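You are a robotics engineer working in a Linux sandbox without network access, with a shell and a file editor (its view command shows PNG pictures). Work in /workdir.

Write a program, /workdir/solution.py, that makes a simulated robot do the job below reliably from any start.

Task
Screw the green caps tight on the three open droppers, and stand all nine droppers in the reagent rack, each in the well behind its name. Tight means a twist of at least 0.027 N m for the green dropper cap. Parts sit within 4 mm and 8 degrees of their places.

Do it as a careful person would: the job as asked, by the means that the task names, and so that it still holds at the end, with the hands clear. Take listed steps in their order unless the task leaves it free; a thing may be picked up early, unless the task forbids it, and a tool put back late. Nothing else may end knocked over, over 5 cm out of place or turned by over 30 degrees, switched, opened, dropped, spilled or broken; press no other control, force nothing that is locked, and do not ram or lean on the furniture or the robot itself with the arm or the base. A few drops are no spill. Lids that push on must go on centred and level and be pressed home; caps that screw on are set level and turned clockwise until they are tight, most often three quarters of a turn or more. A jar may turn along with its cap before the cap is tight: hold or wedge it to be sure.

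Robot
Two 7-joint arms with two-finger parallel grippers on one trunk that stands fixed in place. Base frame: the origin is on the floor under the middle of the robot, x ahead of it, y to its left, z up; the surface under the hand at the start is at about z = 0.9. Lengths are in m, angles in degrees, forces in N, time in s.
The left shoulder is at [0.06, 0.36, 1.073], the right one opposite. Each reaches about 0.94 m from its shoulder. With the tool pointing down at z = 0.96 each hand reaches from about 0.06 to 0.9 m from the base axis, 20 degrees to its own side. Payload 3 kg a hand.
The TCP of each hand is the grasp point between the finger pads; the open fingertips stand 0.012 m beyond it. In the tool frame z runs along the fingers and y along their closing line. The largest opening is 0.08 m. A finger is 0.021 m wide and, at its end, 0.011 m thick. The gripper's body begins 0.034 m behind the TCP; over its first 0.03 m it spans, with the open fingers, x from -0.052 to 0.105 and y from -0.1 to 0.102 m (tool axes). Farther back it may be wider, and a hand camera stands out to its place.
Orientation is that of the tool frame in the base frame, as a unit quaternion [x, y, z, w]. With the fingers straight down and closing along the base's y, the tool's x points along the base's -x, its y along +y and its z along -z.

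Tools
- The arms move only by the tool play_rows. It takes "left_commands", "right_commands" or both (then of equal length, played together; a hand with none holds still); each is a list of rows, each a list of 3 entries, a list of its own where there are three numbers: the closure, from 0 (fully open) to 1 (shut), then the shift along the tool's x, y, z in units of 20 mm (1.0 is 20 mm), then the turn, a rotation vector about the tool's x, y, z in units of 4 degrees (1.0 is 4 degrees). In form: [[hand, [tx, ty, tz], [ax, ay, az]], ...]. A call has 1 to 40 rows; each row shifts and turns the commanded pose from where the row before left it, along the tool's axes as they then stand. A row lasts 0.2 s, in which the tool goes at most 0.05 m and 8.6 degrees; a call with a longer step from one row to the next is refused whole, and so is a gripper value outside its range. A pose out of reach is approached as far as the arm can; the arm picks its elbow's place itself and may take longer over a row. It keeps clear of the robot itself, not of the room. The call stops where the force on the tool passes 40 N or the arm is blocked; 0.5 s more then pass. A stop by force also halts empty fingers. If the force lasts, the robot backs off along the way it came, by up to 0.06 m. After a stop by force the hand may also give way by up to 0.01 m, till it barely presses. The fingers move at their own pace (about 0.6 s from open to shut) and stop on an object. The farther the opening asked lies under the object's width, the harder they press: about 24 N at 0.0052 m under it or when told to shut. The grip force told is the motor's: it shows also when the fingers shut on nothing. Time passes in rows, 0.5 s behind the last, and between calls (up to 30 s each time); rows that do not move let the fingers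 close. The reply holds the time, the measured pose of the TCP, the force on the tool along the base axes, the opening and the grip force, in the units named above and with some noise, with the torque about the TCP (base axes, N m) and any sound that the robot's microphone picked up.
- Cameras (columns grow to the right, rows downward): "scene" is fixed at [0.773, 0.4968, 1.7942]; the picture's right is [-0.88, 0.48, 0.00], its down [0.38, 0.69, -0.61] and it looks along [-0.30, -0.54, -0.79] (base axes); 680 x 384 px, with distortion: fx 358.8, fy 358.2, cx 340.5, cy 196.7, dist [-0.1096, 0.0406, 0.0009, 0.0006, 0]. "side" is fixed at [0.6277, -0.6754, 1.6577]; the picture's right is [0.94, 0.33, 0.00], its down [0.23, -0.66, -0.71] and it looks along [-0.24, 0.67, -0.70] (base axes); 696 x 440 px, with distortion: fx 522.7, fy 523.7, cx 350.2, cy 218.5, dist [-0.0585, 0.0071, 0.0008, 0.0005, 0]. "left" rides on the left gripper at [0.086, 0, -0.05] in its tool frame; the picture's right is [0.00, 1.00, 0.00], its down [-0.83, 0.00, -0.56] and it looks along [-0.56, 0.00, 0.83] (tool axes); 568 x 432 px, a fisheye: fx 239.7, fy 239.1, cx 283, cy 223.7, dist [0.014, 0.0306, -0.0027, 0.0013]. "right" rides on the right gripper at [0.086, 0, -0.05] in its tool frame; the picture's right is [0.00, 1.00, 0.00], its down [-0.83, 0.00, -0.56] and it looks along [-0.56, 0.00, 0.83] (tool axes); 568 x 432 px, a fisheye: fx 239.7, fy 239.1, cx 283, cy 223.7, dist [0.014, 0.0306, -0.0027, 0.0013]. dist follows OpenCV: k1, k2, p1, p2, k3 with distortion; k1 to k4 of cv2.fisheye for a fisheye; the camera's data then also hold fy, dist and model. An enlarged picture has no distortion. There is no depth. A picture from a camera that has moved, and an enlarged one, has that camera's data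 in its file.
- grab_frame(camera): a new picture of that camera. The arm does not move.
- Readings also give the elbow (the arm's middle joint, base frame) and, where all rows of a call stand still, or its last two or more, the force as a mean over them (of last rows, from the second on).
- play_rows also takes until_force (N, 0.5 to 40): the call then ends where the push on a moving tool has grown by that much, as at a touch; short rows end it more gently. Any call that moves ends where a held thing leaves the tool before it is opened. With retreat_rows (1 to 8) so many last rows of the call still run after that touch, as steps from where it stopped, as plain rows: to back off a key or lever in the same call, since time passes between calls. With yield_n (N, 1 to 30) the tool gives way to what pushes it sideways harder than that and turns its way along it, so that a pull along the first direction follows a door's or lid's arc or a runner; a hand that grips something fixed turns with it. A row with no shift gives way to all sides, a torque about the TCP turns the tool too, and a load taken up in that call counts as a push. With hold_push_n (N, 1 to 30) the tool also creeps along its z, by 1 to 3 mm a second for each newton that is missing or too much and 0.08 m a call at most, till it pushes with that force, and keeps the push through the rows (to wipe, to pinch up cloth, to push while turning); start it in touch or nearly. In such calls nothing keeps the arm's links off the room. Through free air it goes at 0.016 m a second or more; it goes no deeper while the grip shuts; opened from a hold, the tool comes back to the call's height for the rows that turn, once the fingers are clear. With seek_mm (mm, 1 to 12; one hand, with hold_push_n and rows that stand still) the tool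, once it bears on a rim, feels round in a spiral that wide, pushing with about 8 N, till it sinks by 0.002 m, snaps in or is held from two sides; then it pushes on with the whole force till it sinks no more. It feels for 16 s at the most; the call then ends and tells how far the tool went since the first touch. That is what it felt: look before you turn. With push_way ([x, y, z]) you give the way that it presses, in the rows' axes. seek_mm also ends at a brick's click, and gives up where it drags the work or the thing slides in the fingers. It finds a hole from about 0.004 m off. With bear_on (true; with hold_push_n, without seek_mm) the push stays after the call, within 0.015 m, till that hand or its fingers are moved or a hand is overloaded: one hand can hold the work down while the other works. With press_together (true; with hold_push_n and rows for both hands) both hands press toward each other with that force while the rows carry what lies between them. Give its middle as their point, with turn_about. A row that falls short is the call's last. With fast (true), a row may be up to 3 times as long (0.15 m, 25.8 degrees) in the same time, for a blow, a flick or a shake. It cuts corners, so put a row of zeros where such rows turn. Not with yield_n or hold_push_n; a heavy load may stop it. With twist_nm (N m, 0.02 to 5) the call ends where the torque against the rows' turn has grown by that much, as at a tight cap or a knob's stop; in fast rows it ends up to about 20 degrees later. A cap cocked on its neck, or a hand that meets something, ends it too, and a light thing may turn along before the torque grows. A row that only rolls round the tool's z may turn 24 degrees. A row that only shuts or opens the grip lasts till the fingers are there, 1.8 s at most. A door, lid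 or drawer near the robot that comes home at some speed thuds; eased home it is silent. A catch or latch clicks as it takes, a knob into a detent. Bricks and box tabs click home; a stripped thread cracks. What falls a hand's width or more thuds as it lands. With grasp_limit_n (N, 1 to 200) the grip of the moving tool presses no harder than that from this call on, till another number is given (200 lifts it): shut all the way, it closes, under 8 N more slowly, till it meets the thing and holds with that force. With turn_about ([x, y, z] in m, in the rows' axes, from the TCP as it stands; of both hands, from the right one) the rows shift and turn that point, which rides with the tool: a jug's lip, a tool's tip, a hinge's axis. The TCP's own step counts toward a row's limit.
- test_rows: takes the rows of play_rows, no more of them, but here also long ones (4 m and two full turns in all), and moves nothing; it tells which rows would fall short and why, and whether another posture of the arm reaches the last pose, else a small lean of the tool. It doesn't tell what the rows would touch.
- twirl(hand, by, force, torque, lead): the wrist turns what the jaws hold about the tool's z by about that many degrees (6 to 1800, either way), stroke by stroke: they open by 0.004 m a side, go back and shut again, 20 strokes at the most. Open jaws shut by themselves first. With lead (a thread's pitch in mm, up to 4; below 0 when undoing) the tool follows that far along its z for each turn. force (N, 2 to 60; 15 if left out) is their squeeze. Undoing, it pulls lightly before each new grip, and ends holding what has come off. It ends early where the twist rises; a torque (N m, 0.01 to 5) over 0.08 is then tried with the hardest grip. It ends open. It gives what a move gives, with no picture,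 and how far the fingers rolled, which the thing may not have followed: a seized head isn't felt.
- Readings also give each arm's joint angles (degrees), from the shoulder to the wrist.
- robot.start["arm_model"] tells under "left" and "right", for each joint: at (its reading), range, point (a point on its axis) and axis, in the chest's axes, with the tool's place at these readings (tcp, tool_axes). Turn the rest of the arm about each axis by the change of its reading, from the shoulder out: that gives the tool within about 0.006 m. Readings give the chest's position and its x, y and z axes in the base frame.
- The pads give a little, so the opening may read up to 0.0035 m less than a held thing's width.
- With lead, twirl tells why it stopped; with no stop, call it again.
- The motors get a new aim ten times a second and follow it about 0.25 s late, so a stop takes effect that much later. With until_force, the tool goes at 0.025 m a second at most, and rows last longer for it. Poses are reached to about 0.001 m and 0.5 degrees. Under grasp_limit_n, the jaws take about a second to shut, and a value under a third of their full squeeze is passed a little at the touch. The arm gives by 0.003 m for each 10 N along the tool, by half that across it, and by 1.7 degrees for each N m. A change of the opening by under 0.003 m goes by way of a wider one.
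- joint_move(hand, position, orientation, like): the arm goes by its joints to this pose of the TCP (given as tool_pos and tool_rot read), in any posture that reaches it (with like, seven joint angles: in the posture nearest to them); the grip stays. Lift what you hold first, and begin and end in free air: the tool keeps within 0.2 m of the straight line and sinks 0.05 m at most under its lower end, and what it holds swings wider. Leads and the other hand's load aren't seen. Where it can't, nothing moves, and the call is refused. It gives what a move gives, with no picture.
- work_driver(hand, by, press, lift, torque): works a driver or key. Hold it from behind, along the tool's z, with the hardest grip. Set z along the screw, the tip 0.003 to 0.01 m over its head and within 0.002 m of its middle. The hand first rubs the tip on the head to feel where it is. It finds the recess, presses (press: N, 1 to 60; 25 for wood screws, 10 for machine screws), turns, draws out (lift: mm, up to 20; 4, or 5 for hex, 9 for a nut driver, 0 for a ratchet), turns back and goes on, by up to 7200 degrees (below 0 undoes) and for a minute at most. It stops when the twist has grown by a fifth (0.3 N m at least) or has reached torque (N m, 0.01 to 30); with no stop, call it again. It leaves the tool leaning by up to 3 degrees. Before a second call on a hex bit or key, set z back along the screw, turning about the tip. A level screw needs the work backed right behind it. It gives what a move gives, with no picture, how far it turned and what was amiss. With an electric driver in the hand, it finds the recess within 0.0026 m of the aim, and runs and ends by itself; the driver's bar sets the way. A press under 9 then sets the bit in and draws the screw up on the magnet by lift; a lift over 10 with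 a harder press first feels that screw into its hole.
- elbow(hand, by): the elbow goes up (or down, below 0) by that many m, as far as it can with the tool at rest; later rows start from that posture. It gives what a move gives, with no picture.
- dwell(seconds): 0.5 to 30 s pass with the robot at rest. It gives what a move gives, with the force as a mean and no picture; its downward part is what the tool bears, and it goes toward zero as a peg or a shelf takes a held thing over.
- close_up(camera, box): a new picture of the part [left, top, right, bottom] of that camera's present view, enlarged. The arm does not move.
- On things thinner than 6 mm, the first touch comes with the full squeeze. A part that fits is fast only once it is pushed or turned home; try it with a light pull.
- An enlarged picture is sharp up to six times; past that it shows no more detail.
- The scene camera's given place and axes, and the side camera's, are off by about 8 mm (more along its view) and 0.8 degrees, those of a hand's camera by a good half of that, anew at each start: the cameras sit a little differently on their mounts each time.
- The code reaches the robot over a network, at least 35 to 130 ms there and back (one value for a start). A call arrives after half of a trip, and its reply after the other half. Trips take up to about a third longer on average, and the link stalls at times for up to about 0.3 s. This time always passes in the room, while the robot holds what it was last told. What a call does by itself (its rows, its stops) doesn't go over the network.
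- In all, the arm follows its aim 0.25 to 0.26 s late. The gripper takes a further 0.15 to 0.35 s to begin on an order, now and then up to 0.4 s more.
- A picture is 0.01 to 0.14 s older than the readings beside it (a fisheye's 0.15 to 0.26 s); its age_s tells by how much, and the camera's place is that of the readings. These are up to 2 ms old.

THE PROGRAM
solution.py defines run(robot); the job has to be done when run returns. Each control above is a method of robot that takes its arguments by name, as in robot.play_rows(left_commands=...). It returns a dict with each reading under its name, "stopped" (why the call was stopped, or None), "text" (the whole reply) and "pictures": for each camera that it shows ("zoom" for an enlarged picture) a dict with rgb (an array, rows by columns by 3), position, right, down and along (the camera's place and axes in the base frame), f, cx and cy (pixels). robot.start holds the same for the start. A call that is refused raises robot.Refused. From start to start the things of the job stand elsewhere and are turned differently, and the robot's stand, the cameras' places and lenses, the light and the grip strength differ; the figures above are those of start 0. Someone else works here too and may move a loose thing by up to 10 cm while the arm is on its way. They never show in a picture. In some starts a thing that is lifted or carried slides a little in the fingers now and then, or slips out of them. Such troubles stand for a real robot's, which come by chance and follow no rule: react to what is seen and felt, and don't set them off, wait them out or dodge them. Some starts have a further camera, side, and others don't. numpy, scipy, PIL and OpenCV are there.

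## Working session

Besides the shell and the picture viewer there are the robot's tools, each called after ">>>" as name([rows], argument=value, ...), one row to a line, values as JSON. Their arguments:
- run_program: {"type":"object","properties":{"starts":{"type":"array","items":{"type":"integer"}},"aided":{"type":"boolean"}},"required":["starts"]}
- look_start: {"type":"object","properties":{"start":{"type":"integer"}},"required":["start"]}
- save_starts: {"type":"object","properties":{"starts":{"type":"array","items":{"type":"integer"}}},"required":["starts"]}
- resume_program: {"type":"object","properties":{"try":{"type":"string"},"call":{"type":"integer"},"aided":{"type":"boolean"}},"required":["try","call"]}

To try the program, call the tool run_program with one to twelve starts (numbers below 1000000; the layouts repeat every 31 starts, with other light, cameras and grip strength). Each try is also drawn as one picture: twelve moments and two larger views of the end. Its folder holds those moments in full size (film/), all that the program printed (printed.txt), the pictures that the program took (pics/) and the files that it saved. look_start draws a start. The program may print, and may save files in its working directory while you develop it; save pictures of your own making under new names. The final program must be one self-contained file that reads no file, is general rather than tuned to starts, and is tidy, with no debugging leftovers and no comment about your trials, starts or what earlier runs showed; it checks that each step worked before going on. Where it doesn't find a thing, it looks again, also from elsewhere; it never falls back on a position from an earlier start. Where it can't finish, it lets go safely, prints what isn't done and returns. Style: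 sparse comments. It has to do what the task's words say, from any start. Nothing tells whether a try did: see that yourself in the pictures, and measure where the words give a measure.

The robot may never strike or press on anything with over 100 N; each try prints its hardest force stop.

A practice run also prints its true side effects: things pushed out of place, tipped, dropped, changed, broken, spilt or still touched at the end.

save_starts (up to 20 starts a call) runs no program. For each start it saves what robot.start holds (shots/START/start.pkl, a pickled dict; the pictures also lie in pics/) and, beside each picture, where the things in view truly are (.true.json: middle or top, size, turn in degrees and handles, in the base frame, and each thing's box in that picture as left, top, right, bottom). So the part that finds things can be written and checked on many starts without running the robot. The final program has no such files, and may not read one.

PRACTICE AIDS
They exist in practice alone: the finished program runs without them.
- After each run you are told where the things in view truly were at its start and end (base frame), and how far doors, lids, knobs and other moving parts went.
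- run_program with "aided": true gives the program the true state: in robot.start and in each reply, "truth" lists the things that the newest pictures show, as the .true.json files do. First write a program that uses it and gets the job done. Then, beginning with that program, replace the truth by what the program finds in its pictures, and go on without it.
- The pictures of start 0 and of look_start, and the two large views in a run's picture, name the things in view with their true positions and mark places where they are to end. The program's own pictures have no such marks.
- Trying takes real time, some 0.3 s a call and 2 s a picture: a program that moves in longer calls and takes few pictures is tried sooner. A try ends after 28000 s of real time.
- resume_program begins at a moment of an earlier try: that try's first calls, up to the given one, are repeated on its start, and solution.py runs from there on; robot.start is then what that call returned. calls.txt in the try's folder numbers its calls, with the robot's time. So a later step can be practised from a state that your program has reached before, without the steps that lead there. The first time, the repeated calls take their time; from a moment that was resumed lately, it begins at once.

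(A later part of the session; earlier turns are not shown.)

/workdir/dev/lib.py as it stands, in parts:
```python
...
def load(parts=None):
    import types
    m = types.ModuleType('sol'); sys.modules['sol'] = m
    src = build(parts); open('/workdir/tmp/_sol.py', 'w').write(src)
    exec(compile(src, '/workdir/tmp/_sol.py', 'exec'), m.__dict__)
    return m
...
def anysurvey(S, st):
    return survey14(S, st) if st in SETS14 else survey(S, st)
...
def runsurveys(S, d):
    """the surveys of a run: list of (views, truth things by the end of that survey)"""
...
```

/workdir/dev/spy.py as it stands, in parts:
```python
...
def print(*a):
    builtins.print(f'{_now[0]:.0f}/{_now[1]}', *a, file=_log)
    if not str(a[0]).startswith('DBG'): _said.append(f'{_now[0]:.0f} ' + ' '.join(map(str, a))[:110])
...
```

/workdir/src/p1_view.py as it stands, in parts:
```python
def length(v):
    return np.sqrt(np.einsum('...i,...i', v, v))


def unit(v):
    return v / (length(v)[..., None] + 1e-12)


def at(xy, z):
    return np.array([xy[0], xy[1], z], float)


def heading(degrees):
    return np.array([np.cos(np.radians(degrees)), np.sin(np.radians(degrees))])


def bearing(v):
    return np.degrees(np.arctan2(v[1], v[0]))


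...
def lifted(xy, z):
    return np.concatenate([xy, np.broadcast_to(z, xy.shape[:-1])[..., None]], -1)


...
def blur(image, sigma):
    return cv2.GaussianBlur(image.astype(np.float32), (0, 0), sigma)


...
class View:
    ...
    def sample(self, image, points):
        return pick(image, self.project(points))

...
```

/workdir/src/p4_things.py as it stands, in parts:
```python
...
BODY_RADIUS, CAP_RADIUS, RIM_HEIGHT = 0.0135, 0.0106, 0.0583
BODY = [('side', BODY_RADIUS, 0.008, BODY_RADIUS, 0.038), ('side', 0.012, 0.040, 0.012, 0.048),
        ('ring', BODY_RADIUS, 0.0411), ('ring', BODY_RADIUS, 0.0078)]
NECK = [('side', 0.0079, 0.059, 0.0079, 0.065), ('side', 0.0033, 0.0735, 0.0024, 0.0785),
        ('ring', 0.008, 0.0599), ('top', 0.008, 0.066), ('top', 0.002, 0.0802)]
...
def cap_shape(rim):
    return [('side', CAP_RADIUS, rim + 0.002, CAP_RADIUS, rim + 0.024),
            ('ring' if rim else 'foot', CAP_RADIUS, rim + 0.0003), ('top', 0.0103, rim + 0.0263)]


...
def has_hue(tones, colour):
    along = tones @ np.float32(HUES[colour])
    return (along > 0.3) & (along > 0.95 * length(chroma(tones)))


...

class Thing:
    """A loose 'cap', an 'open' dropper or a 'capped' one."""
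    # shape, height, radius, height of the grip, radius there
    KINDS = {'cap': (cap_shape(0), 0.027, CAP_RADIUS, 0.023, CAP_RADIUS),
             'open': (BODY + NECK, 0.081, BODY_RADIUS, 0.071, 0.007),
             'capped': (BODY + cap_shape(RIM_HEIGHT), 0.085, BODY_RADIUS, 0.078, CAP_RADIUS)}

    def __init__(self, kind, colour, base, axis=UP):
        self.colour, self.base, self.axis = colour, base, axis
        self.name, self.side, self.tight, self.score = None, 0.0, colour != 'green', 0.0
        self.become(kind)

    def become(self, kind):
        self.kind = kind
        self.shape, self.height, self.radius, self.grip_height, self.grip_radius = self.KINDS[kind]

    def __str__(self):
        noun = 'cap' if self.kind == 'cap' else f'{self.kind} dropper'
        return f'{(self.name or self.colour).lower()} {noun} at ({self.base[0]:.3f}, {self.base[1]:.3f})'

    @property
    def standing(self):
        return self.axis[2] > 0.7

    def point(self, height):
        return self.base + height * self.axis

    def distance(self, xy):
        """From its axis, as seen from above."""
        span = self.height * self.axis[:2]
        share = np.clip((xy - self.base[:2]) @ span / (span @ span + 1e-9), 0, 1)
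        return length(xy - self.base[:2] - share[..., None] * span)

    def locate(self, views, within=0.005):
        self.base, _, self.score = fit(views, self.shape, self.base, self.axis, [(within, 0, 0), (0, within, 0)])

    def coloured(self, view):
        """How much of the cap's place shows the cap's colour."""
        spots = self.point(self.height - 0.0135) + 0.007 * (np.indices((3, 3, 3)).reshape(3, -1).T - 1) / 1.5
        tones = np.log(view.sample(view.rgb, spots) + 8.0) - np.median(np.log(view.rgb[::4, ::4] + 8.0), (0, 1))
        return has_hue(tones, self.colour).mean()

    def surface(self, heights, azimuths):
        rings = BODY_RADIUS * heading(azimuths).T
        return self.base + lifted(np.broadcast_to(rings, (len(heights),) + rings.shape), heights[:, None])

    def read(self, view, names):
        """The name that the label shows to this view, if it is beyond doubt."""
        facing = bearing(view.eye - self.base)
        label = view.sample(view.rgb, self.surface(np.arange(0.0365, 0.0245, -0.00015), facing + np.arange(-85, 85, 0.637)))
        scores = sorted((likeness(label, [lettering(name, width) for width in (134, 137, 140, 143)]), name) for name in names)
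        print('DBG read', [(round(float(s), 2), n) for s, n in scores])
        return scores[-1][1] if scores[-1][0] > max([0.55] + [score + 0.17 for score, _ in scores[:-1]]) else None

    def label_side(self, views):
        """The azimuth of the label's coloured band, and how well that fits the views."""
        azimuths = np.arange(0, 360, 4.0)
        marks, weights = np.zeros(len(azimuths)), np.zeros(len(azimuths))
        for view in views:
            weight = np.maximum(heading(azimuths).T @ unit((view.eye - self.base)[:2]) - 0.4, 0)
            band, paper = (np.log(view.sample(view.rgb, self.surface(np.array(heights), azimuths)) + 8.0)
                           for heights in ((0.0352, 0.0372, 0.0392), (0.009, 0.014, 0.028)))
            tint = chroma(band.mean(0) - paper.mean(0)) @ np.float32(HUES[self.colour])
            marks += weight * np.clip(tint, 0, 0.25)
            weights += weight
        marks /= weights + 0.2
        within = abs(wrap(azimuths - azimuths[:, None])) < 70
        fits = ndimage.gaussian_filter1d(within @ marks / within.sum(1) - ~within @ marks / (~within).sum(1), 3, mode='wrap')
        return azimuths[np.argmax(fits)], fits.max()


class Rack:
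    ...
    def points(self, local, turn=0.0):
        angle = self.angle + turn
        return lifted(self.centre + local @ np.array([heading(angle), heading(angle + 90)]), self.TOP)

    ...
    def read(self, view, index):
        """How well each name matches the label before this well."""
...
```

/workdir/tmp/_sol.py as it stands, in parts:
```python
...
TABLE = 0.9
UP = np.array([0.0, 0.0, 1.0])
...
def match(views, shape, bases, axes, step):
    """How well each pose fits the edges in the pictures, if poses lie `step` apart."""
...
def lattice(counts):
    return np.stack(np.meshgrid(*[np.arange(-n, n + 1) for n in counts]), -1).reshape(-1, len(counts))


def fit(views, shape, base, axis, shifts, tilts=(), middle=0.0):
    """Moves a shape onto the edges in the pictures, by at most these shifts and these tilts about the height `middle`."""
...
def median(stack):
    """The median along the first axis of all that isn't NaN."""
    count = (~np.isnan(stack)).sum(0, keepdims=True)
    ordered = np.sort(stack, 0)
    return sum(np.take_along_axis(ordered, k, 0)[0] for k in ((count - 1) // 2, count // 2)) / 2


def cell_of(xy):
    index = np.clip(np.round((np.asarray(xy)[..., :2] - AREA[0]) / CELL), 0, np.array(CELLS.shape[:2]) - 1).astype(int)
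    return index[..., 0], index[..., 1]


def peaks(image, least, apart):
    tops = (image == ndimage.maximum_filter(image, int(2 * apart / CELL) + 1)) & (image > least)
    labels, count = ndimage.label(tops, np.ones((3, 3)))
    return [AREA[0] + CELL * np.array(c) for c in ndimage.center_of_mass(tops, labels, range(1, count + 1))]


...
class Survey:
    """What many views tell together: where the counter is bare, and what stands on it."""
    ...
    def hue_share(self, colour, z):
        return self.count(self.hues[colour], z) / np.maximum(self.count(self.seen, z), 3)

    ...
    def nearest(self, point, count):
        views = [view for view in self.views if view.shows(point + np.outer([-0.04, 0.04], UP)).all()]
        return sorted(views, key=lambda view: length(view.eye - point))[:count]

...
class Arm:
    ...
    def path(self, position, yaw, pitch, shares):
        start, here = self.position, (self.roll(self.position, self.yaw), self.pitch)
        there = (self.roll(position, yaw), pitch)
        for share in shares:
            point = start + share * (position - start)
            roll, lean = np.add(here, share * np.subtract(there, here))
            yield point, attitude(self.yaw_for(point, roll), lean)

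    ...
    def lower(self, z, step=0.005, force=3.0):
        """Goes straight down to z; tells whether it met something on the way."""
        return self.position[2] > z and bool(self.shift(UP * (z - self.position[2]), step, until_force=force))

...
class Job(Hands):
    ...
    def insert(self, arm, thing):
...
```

```bash
cd /workdir; python3 - <<'E'
p='/workdir/src/p4_things.py'; s=open(p).read()
a=s.index('class Thing:'); b=s.index('    def surface(self')
s=s[:a]+'''class Thing:
    """A loose 'cap', an 'open' dropper or a 'capped' one; `axis` points from its foot to its top."""
    # shape, height, radius, height of the grip, radius there
    KINDS = {'cap': (cap_shape(0), 0.027, CAP_RADIUS, 0.023, CAP_RADIUS),
             'open': (BODY + NECK, 0.081, BODY_RADIUS, 0.071, 0.007),
             'capped': (BODY + cap_shape(RIM_HEIGHT), 0.085, BODY_RADIUS, 0.075, CAP_RADIUS)}

    def __init__(self, kind, colour, base, axis=UP):
        self.colour, self.base, self.axis = colour, base, axis
        self.name, self.side, self.tight, self.score = None, 0.0, colour != 'green', 0.0
        self.become(kind)

    def become(self, kind):
        self.kind = kind
        self.shape, self.height, self.radius, self.grip_height, self.grip_radius = self.KINDS[kind]

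    def __str__(self):
        noun = 'cap' if self.kind == 'cap' else f'{self.kind} dropper'
        return f'{(self.name or self.colour).lower()} {noun} at ({self.middle[0]:.3f}, {self.middle[1]:.3f})'

    @property
    def plumb(self):
        return abs(self.axis[2]) > 0.99

    @property
    def standing(self):
        return self.axis[2] > 0.99

    @property
    def middle(self):
        return self.point(self.height / 2)

    def point(self, height):
        return self.base + height * self.axis

    def rims(self):
        """Points round its foot and round its top."""
        across = unit(np.cross(self.axis, [0.6, 0.8, 0] if self.plumb else UP))
        ring = self.radius * heading(np.arange(0, 360, 45)).T @ [across, np.cross(self.axis, across)]
        return np.vstack([self.base + ring, self.point(self.height) + ring])

    def distance(self, xy):
        """From its axis, as seen from above."""
        span = self.height * self.axis[:2]
        share = np.clip((xy - self.base[:2]) @ span / (span @ span + 1e-9), 0, 1)
        return length(xy - self.base[:2] - share[..., None] * span)

    def locate(self, views, within=0.005):
        self.base, self.axis, self.score = fit(views, self.shape, self.base, self.axis, [(within, 0, 0), (0, within, 0)],
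                                               [] if self.plumb else [0.17 * UP], self.height / 2)

    def try_poses(self, views, height, points, axes):
        """Takes the one that fits best of all poses with these axes that have `height` at one of the points."""
        bases = (points[:, None] - height * axes).reshape(-1, 3)
        axes = np.tile(axes, (len(points), 1))
        above = bases[:, 2] - self.radius * length(axes[:, :2]) > TABLE - 0.005
        bases, axes = bases[above], axes[above]
        scores = match(views, self.shape, bases, axes, 0.003)
        self.base, self.axis, self.score = bases[np.argmax(scores)], axes[np.argmax(scores)], scores.max()

    def tones(self, view, points):
        return np.log(view.sample(view.rgb, points) + 8.0) - np.median(np.log(view.rgb[::4, ::4] + 8.0), (0, 1))

    def coloured(self, view):
        """How much of the cap's place shows the cap's colour."""
        return has_hue(self.tones(view, self.point(self.height - 0.0135) + 0.0047 * lattice((1, 1, 1))), self.colour).mean()

    def hollow(self, views, end):
        """How much darker than the rest of a cap its top (1) or foot (-1) looks; None if no view faces it."""
        spots = 0.003 * lattice((1, 1, 1))
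        centre = self.middle + end * self.height / 2 * self.axis
        depths = [np.percentile(self.tones(view, self.middle + 2 * spots)[:, 1], 90) - np.median(self.tones(view, centre + spots)[:, 1])
                  for view in views if end * unit(view.eye - centre) @ self.axis > 0.4]
        return np.median(depths) if depths else None

'''+s[b:]
open(p,'w').write(s)
E
cat > dev/t43.py <<'E'
import sys; sys.path.insert(0,'/workdir/dev')
from lib import *
S=load()
LY=S.lifted(S.heading(np.arange(0,180,15)).T,0.0)
def go(tag,V,T):
    sv=S.Survey(V)
    marks=S.blur(sv.hue_share('green',0.912),2)
    for xy in S.peaks(marks*~sv.broad,0.5,0.015):
        tr=[q for q in T if q['name']=='green dropper cap' and q['centre'][2]<0.92 and S.length(np.array(q['centre'][:2])-xy)<0.01]
        z=0.9+0.001*sv.paper[S.cell_of(xy)]
        views=sv.nearest(S.at(xy,0.93),8)
        if len(views)<2: print(tag,xy,'no views',tr); continue
        a=S.Thing('cap','green',S.at(xy,z)); a.locate(views)
        b=S.Thing('cap','green',None); b.try_poses(views,0.0135,S.at(xy,z+0.0106)+0.003*S.lattice((1,1,0)),LY); b.locate(views,0.002)
        allv=sv.nearest(S.at(xy,0.93),18)
        f=lambda v: None if v is None else round(float(v),2)
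        print(tag,xy.round(3),round(marks[S.cell_of(xy)],2),'tilt',tr and tr[0]['tilt'],f'up {a.score:.2f} ly {b.score:.2f}',f(a.hollow(allv,1)),'|',round(S.bearing(b.axis)),f(b.hollow(allv,1)),f(b.hollow(allv,-1)),tr and tr[0]['yaw'], tr and (((a if a.score>b.score else b).middle-tr[0]['centre'])*1000).round(1))
for st in (4,6,7,8,11): go(st,*runsurveys(S,f'/workdir/runs/017_start{st}')[1])
for st in (0,1,3,5,9,12,15,18,22,27,2,10,13,16): go(f'n{st}',*anysurvey(S,st))
E
python3 dev/t43.py
```

```text
4 [0.502 0.236] 0.9 tilt 180 up 0.96 ly 0.78 0.76 | 67 0.17 0.12 -5.0 [ 0.6 -0.5  0.5]
4 [0.7   0.124] 0.98 tilt 90 up 0.59 ly 0.75 0.18 | 93 1.17 0.57 -180.0 [ 0.2  0.  -0.4]
4 [0.82  0.028] 0.98 tilt 0 up 0.70 ly 0.56 0.01 | 75 0.34 0.53 -64.0 [-0.6  0.4  0.5]
4 [0.92  0.088] 1.0 tilt [] up 0.31 ly 0.27 0.01 | 3 None 0.02 [] []
6 [0.25  0.034] 0.99 tilt 90 up 0.57 ly 0.69 0.09 | 9 0.76 None -80.0 [ 1.6 -0.5 -0.4]
6 [0.82  0.142] 0.98 tilt 0 up 0.65 ly 0.55 0.0 | 96 0.75 0.57 -62.0 [0.5 0.  0.5]
6 [0.92 0.09] 1.0 tilt [] up 0.27 ly 0.25 0.02 | 4 None 0.0 [] []
6 [0.978 0.042] 0.98 tilt 90 up 0.64 ly 0.72 0.07 | 6 None 0.85 -84.0 [ 2.5  0.8 -0.4]
7 [0.482 0.302] 0.99 tilt 89 up 0.56 ly 0.79 0.1 | 174 None 0.41 -97.0 [-0.2  0.5 -0.4]
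7 [0.732 0.048] 0.98 tilt 0 up 0.71 ly 0.55 0.0 | 127 0.41 0.48 -83.0 [-0.   1.2  0.5]
7 [0.79 0.15] 0.99 tilt 90 up 0.53 ly 0.68 0.04 | 38 None 0.36 -54.0 [ 0.8  1.5 -0.4]
7 [0.92  0.092] 1.0 tilt [] up 0.30 ly 0.27 0.01 | -178 0.0 None [] []
8 [0.5   0.078] 0.91 tilt 180 up 0.92 ly 0.71 0.65 | 104 0.31 0.2 -105.0 [ 0.5 -0.6  0.5]
8 [0.72  0.218] 0.99 tilt 90 up 0.51 ly 0.63 0.16 | 143 0.83 0.94 52.0 [ 0.2  0.1 -0.4]
8 [ 0.752 -0.062] 0.98 tilt 0 up 0.69 ly 0.56 0.0 | 151 0.47 None -101.0 [ 0.4 -0.2  0.5]
8 [ 0.918 -0.018] 1.0 tilt [] up 0.28 ly 0.23 0.01 | 167 0.02 None [] []
11 [0.488 0.23 ] 0.98 tilt 90 up 0.67 ly 0.81 0.04 | 61 1.03 0.3 -31.0 [ 0.8  0.9 -0.4]
11 [0.792 0.038] 0.98 tilt 0 up 0.70 ly 0.57 0.0 | 80 0.39 0.62 -68.0 [0.9 0.2 0.5]
11 [0.822 0.188] 0.99 tilt 90 up 0.52 ly 0.64 0.09 | 161 0.64 None -107.0 [ 0.2  0.8 -0.4]
11 [0.92  0.094] 1.0 tilt [] up 0.29 ly 0.24 0.01 | 0 None 0.01 [] []
n0 [0.73 0.11] 0.97 tilt 0 up 0.68 ly 0.55 0.0 | 126 0.5 0.43 -113.0 [-0.1 -0.1  0.5]
n0 [0.784 0.196] 0.98 tilt 0 up 0.72 ly 0.60 0.0 | 115 0.68 0.23 -106.0 [ 0.3 -0.3  0.5]
n0 [0.808 0.096] 0.82 tilt 0 up 0.67 ly 0.54 0.0 | 38 None 0.43 -72.0 [0.4 0.  0.5]
n0 [0.92  0.088] 1.0 tilt [] up 0.31 ly 0.27 0.03 | 4 None 0.01 [] []
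n1 [0.676 0.002] 0.81 tilt 0 up 0.62 ly 0.52 0.01 | 122 0.62 0.27 80.0 [0.6 0.2 0.5]
n1 [0.728 0.276] 0.97 tilt 0 up 0.67 ly 0.56 0.01 | 101 0.3 0.52 -109.0 [ 0.6 -0.1  0.5]
n1 [0.83 0.13] 0.97 tilt 0 up 0.69 ly 0.60 0.0 | 77 0.89 0.28 -103.0 [-0.8 -0.5  0.5]
n1 [0.916 0.09 ] 1.0 tilt [] up 0.23 ly 0.25 0.02 | -178 0.01 None [] []
n3 [0.756 0.148] 0.98 tilt 0 up 0.70 ly 0.57 0.0 | 90 0.38 0.35 -94.0 [-0.6 -0.4  0.5]
n3 [0.764 0.002] 0.98 tilt 0 up 0.69 ly 0.56 0.0 | 165 0.51 None -64.0 [ 0.2 -0.6  0.5]
n3 [0.772 0.228] 0.98 tilt 0 up 0.70 ly 0.59 0.0 | 96 0.85 0.4 77.0 [-0.1 -0.4  0.5]
n3 [0.916 0.09 ] 1.0 tilt [] up 0.28 ly 0.28 0.01 | 18 None 0.01 [] []
n5 [0.76  0.018] 0.89 tilt 0 up 0.66 ly 0.54 -0.0 | 169 0.42 None -59.0 [ 0.2 -0.6  0.5]
n5 [0.78 0.13] 0.97 tilt 0 up 0.66 ly 0.55 -0.0 | 109 0.59 0.32 -91.0 [ 0.2 -1.   0.5]
n5 [0.828 0.192] 0.97 tilt 0 up 0.68 ly 0.57 0.0 | 72 0.21 0.55 144.0 [-0.1  0.1  0.5]
n5 [0.916 0.092] 1.0 tilt [] up 0.23 ly 0.24 0.01 | 179 0.0 None [] []
n9 [0.79  0.136] 0.85 tilt 0 up 0.70 ly 0.56 0.0 | 107 0.58 0.41 -63.0 [-0.2  0.3  0.5]
n9 [0.792 0.004] 0.97 tilt 0 up 0.69 ly 0.59 0.0 | 169 0.4 None -113.0 [-0.  -0.2  0.5]
n9 [0.876 0.026] 0.98 tilt 0 up 0.72 ly 0.58 -0.01 | 95 0.46 0.7 -92.0 [-0.3  0.7  0.5]
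n9 [ 0.97  -0.014] 1.0 tilt [] up 0.32 ly 0.29 0.02 | 2 None 0.02 [] []
n12 [0.748 0.22 ] 0.98 tilt 0 up 0.70 ly 0.58 0.01 | 93 0.74 0.52 -97.0 [ 0.2 -1.1  0.5]
n12 [0.778 0.096] 0.81 tilt 0 up 0.70 ly 0.55 0.01 | 87 0.45 0.2 -123.0 [-0.2 -0.4  0.5]
n12 [0.788 0.324] 0.98 tilt 0 up 0.70 ly 0.60 0.0 | 79 None 0.35 -95.0 [-0.  -0.9  0.5]
n12 [0.916 0.2  ] 1.0 tilt [] up 0.21 ly 0.23 0.01 | 180 0.0 None [] []
n15 [ 0.712 -0.056] 0.79 tilt 0 up 0.59 ly 0.54 0.0 | 132 0.42 0.64 -56.0 [-0.3  0.4  0.5]
n15 [0.752 0.08 ] 0.98 tilt 0 up 0.63 ly 0.51 0.0 | 166 0.45 None -112.0 [0.4 0.1 0.5]
n15 [0.772 0.164] 0.98 tilt 0 up 0.66 ly 0.56 0.0 | 88 0.55 0.37 -112.0 [-0.4 -0.9  0.5]
n15 [0.916 0.042] 1.0 tilt [] up 0.27 ly 0.27 0.02 | 20 None 0.01 [] []
n18 [ 0.73  -0.022] 0.97 tilt 0 up 0.64 ly 0.52 0.0 | 154 0.28 0.53 -69.0 [ 0.4 -0.5  0.5]
n18 [0.82 0.06] 0.98 tilt 0 up 0.66 ly 0.53 0.0 | 12 None 0.3 -176.0 [-0.6 -0.8  0.5]
n18 [ 0.824 -0.048] 0.98 tilt 0 up 0.68 ly 0.57 0.0 | 141 0.4 0.55 -99.0 [-0.8  0.2  0.5]
n18 [ 0.912 -0.022] 0.98 tilt [] up 0.23 ly 0.24 0.03 | -12 None 0.01 [] []
n22 [0.786 0.142] 0.98 tilt 0 up 0.69 ly 0.56 0.0 | 106 0.58 0.43 -120.0 [-0.4 -0.8  0.5]
n22 [ 0.832 -0.056] 0.97 tilt 0 up 0.69 ly 0.58 -0.0 | 158 0.6 None -77.0 [-0.2 -0.2  0.5]
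n22 [0.856 0.072] 0.98 tilt 0 up 0.68 ly 0.55 0.01 | 81 0.44 0.51 -126.0 [-1.   0.1  0.5]
n22 [0.97  0.042] 1.0 tilt [] up 0.29 ly 0.26 0.02 | -179 0.02 None [] []
n27 [0.792 0.11 ] 0.98 tilt 0 up 0.70 ly 0.57 0.0 | 158 0.42 None -66.0 [0.4 0.7 0.5]
n27 [0.792 0.228] 0.98 tilt 0 up 0.72 ly 0.58 0.01 | 75 0.5 0.44 -102.0 [-0.4  0.2  0.5]
n27 [ 0.848 -0.036] 0.98 tilt 0 up 0.71 ly 0.60 0.01 | 167 0.55 None -98.0 [-0.7  0.4  0.5]
n27 [0.97  0.038] 1.0 tilt [] up 0.30 ly 0.25 0.03 | 0 None 0.03 [] []
n2 [0.64  0.354] 0.98 tilt 0 up 0.70 ly 0.54 0.01 | 60 None 0.22 173.0 [-0.1  0.9  0.5]
n2 [0.76  0.058] 0.9 tilt 0 up 0.69 ly 0.54 0.0 | 24 None 0.29 -101.0 [-0.2  0.1  0.5]
n2 [0.816 0.128] 0.96 tilt 0 up 0.68 ly 0.57 0.0 | 87 0.8 0.2 -71.0 [-0.2  0.7  0.5]
n2 [0.918 0.092] 1.0 tilt [] up 0.27 ly 0.26 0.01 | 179 -0.0 None [] []
n10 [0.796 0.236] 0.98 tilt 0 up 0.71 ly 0.59 0.0 | 95 0.76 0.27 -106.0 [-0.3 -0.7  0.5]
n10 [0.8  0.28] 0.98 tilt 0 up 0.71 ly 0.59 0.0 | 71 None 0.53 77.0 [-0.5 -0.1  0.5]
n10 [0.81 0.11] 0.9 tilt 0 up 0.70 ly 0.56 -0.0 | 75 0.8 0.27 -79.0 [-0.4  0.2  0.5]
n10 [0.916 0.19 ] 1.0 tilt [] up 0.22 ly 0.20 0.03 | 22 None 0.01 [] []
n13 [0.83 0.1 ] 0.97 tilt 0 up 0.71 ly 0.58 0.0 | 89 0.55 0.39 -80.0 [-0.4  0.   0.5]
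n13 [0.838 0.174] 0.98 tilt 0 up 0.69 ly 0.58 0.0 | 122 0.72 0.62 108.0 [-0.4 -0.1  0.5]
n13 [0.854 0.268] 0.98 tilt 0 up 0.68 ly 0.55 0.01 | 73 None 0.45 -66.0 [-0.2 -0.3  0.5]
n13 [0.966 0.152] 1.0 tilt [] up 0.25 ly 0.21 0.03 | 10 None 0.02 [] []
n16 [0.818 0.134] 0.86 tilt 0 up 0.65 ly 0.55 0.0 | 91 0.61 0.34 -50.0 [ 0.7 -0.2  0.5]
n16 [0.87 0.2 ] 0.99 tilt 0 up 0.74 ly 0.59 0.0 | 122 0.68 0.59 -143.0 [0.3 0.3 0.5]
n16 [0.88 0.13] 0.98 tilt 0 up 0.71 ly 0.56 0.01 | 13 None 0.29 -61.0 [ 0.  -0.4  0.5]
n16 [0.97  0.094] 1.0 tilt [] up 0.28 ly 0.27 0.01 | -178 0.01 None [] []
```

```bash
cd /workdir; python3 - <<'E'
p='/workdir/src/p4_things.py'; s=open(p).read()
a=s.index('    def hollow('); b=s.index('    def surface(self')
s=s[:a]+'''    def hollow(self, view):
        """How unevenly lit the end of a cap looks that faces the view; its closed top is even."""
        rim = self.rims().reshape(2, -1, 3)[int((view.eye - self.middle) @ self.axis > 0)]
        disc = rim.mean(0) + np.multiply.outer((0.2, 0.5, 0.8), rim - rim.mean(0))
        return np.ptp(np.percentile(self.tones(view, disc)[..., 1], (10, 90)))

    def flip(self):
        self.base, self.axis = self.point(self.height), -self.axis

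'''+s[b:]
open(p,'w').write(s)
s=open('/workdir/dev/t43.py').read()
a=s.index("        allv="); b=s.index("for st in (4,")
s=s[:a]+'''        c=a if a.score>b.score else b
        if tr: print(tag,tr[0]['tilt'],[(round(float(S.unit(v.eye-c.middle)@c.axis),2),round(float(c.hollow(v)),2)) for v in sv.nearest(c.middle,18) if abs(S.unit(v.eye-c.middle)@c.axis)>0.45][:7])
'''+s[b:].replace("(0,1,3,5,9,12,15,18,22,27,2,10,13,16)","(1,15,22)")
open('/workdir/dev/t44.py','w').write(s)
E
python3 dev/t44.py
```

```text
4 180 [(0.96, 1.32), (0.87, 0.61), (0.81, 0.52), (0.81, 0.79), (0.8, 0.65), (0.73, 0.85), (0.6, 0.77)]
4 90 [(-0.52, 0.3), (0.53, 1.02), (-0.7, 0.33), (0.65, 0.79), (-0.81, 0.63), (-0.82, 0.32), (-0.85, 1.02)]
4 0 [(0.98, 0.06), (0.95, 0.03), (0.76, 0.08), (0.71, 0.07), (0.75, 0.06), (0.75, 0.07), (0.71, 0.07)]
6 90 [(0.67, 0.38)]
6 0 [(0.98, 0.09), (0.85, 0.07), (0.77, 0.1), (0.82, 0.07), (0.72, 0.09), (0.65, 0.08), (0.64, 0.1)]
6 90 [(-0.68, 0.61), (-0.82, 0.63), (-0.83, 0.53), (-0.63, 0.59)]
7 89 []
7 0 [(0.99, 0.04), (0.87, 0.08), (0.93, 0.07), (0.86, 0.05), (0.81, 0.07), (0.79, 0.05), (0.78, 0.05)]
7 90 [(-0.47, 0.2), (-0.64, 0.18), (-0.63, 0.16)]
8 180 [(0.98, 1.16), (0.96, 1.35), (0.87, 0.56), (0.86, 0.68), (0.76, 0.69), (0.71, 0.85), (0.65, 1.0)]
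8 90 [(0.47, 0.62), (0.65, 0.6), (-0.49, 0.32)]
8 0 [(1.0, 0.06), (0.91, 0.07), (0.91, 0.08), (0.82, 0.1), (0.8, 0.08), (0.76, 0.08), (0.75, 0.08)]
11 90 [(0.49, 0.87), (-0.48, 0.24), (0.68, 0.85), (-0.78, 0.15), (-0.69, 0.16), (-0.87, 0.15)]
11 0 [(0.99, 0.08), (0.94, 0.07), (0.75, 0.05), (0.79, 0.08), (0.78, 0.07), (0.78, 0.06), (0.73, 0.08)]
11 90 [(0.54, 0.25), (0.46, 0.33), (0.52, 0.55), (0.72, 0.6)]
n1 0 [(0.95, 0.05), (0.96, 0.12), (0.92, 0.07), (0.88, 0.13), (0.91, 0.12), (0.91, 0.12), (0.77, 0.09)]
n1 0 [(0.88, 0.07), (0.94, 0.11), (0.87, 0.08), (0.81, 0.05), (0.82, 0.07), (0.68, 0.09), (0.46, 0.05)]
n1 0 [(0.98, 0.05), (0.85, 0.07), (0.79, 0.08), (0.85, 0.08), (0.74, 0.09), (0.68, 0.1), (0.57, 0.07)]
n15 0 [(0.9, 0.05), (0.93, 0.08), (0.91, 0.06), (0.96, 0.12), (0.85, 0.04), (0.9, 0.1), (0.7, 0.19)]
n15 0 [(0.99, 0.1), (0.85, 0.04), (0.89, 0.06), (0.86, 0.07), (0.89, 0.13), (0.78, 0.06), (0.76, 0.07)]
n15 0 [(0.95, 0.07), (0.85, 0.05), (0.87, 0.08), (0.78, 0.06), (0.8, 0.1), (0.72, 0.06), (0.54, 0.05)]
n22 0 [(0.97, 0.08), (0.84, 0.05), (0.84, 0.04), (0.86, 0.07), (0.84, 0.08), (0.78, 0.07), (0.69, 0.06)]
n22 0 [(1.0, 0.07), (0.93, 0.07), (0.85, 0.06), (0.74, 0.05), (0.77, 0.06), (0.73, 0.08), (0.75, 0.06)]
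n22 0 [(0.99, 0.09), (0.91, 0.07), (0.71, 0.03), (0.76, 0.06), (0.78, 0.04), (0.74, 0.1), (0.72, 0.07)]
```

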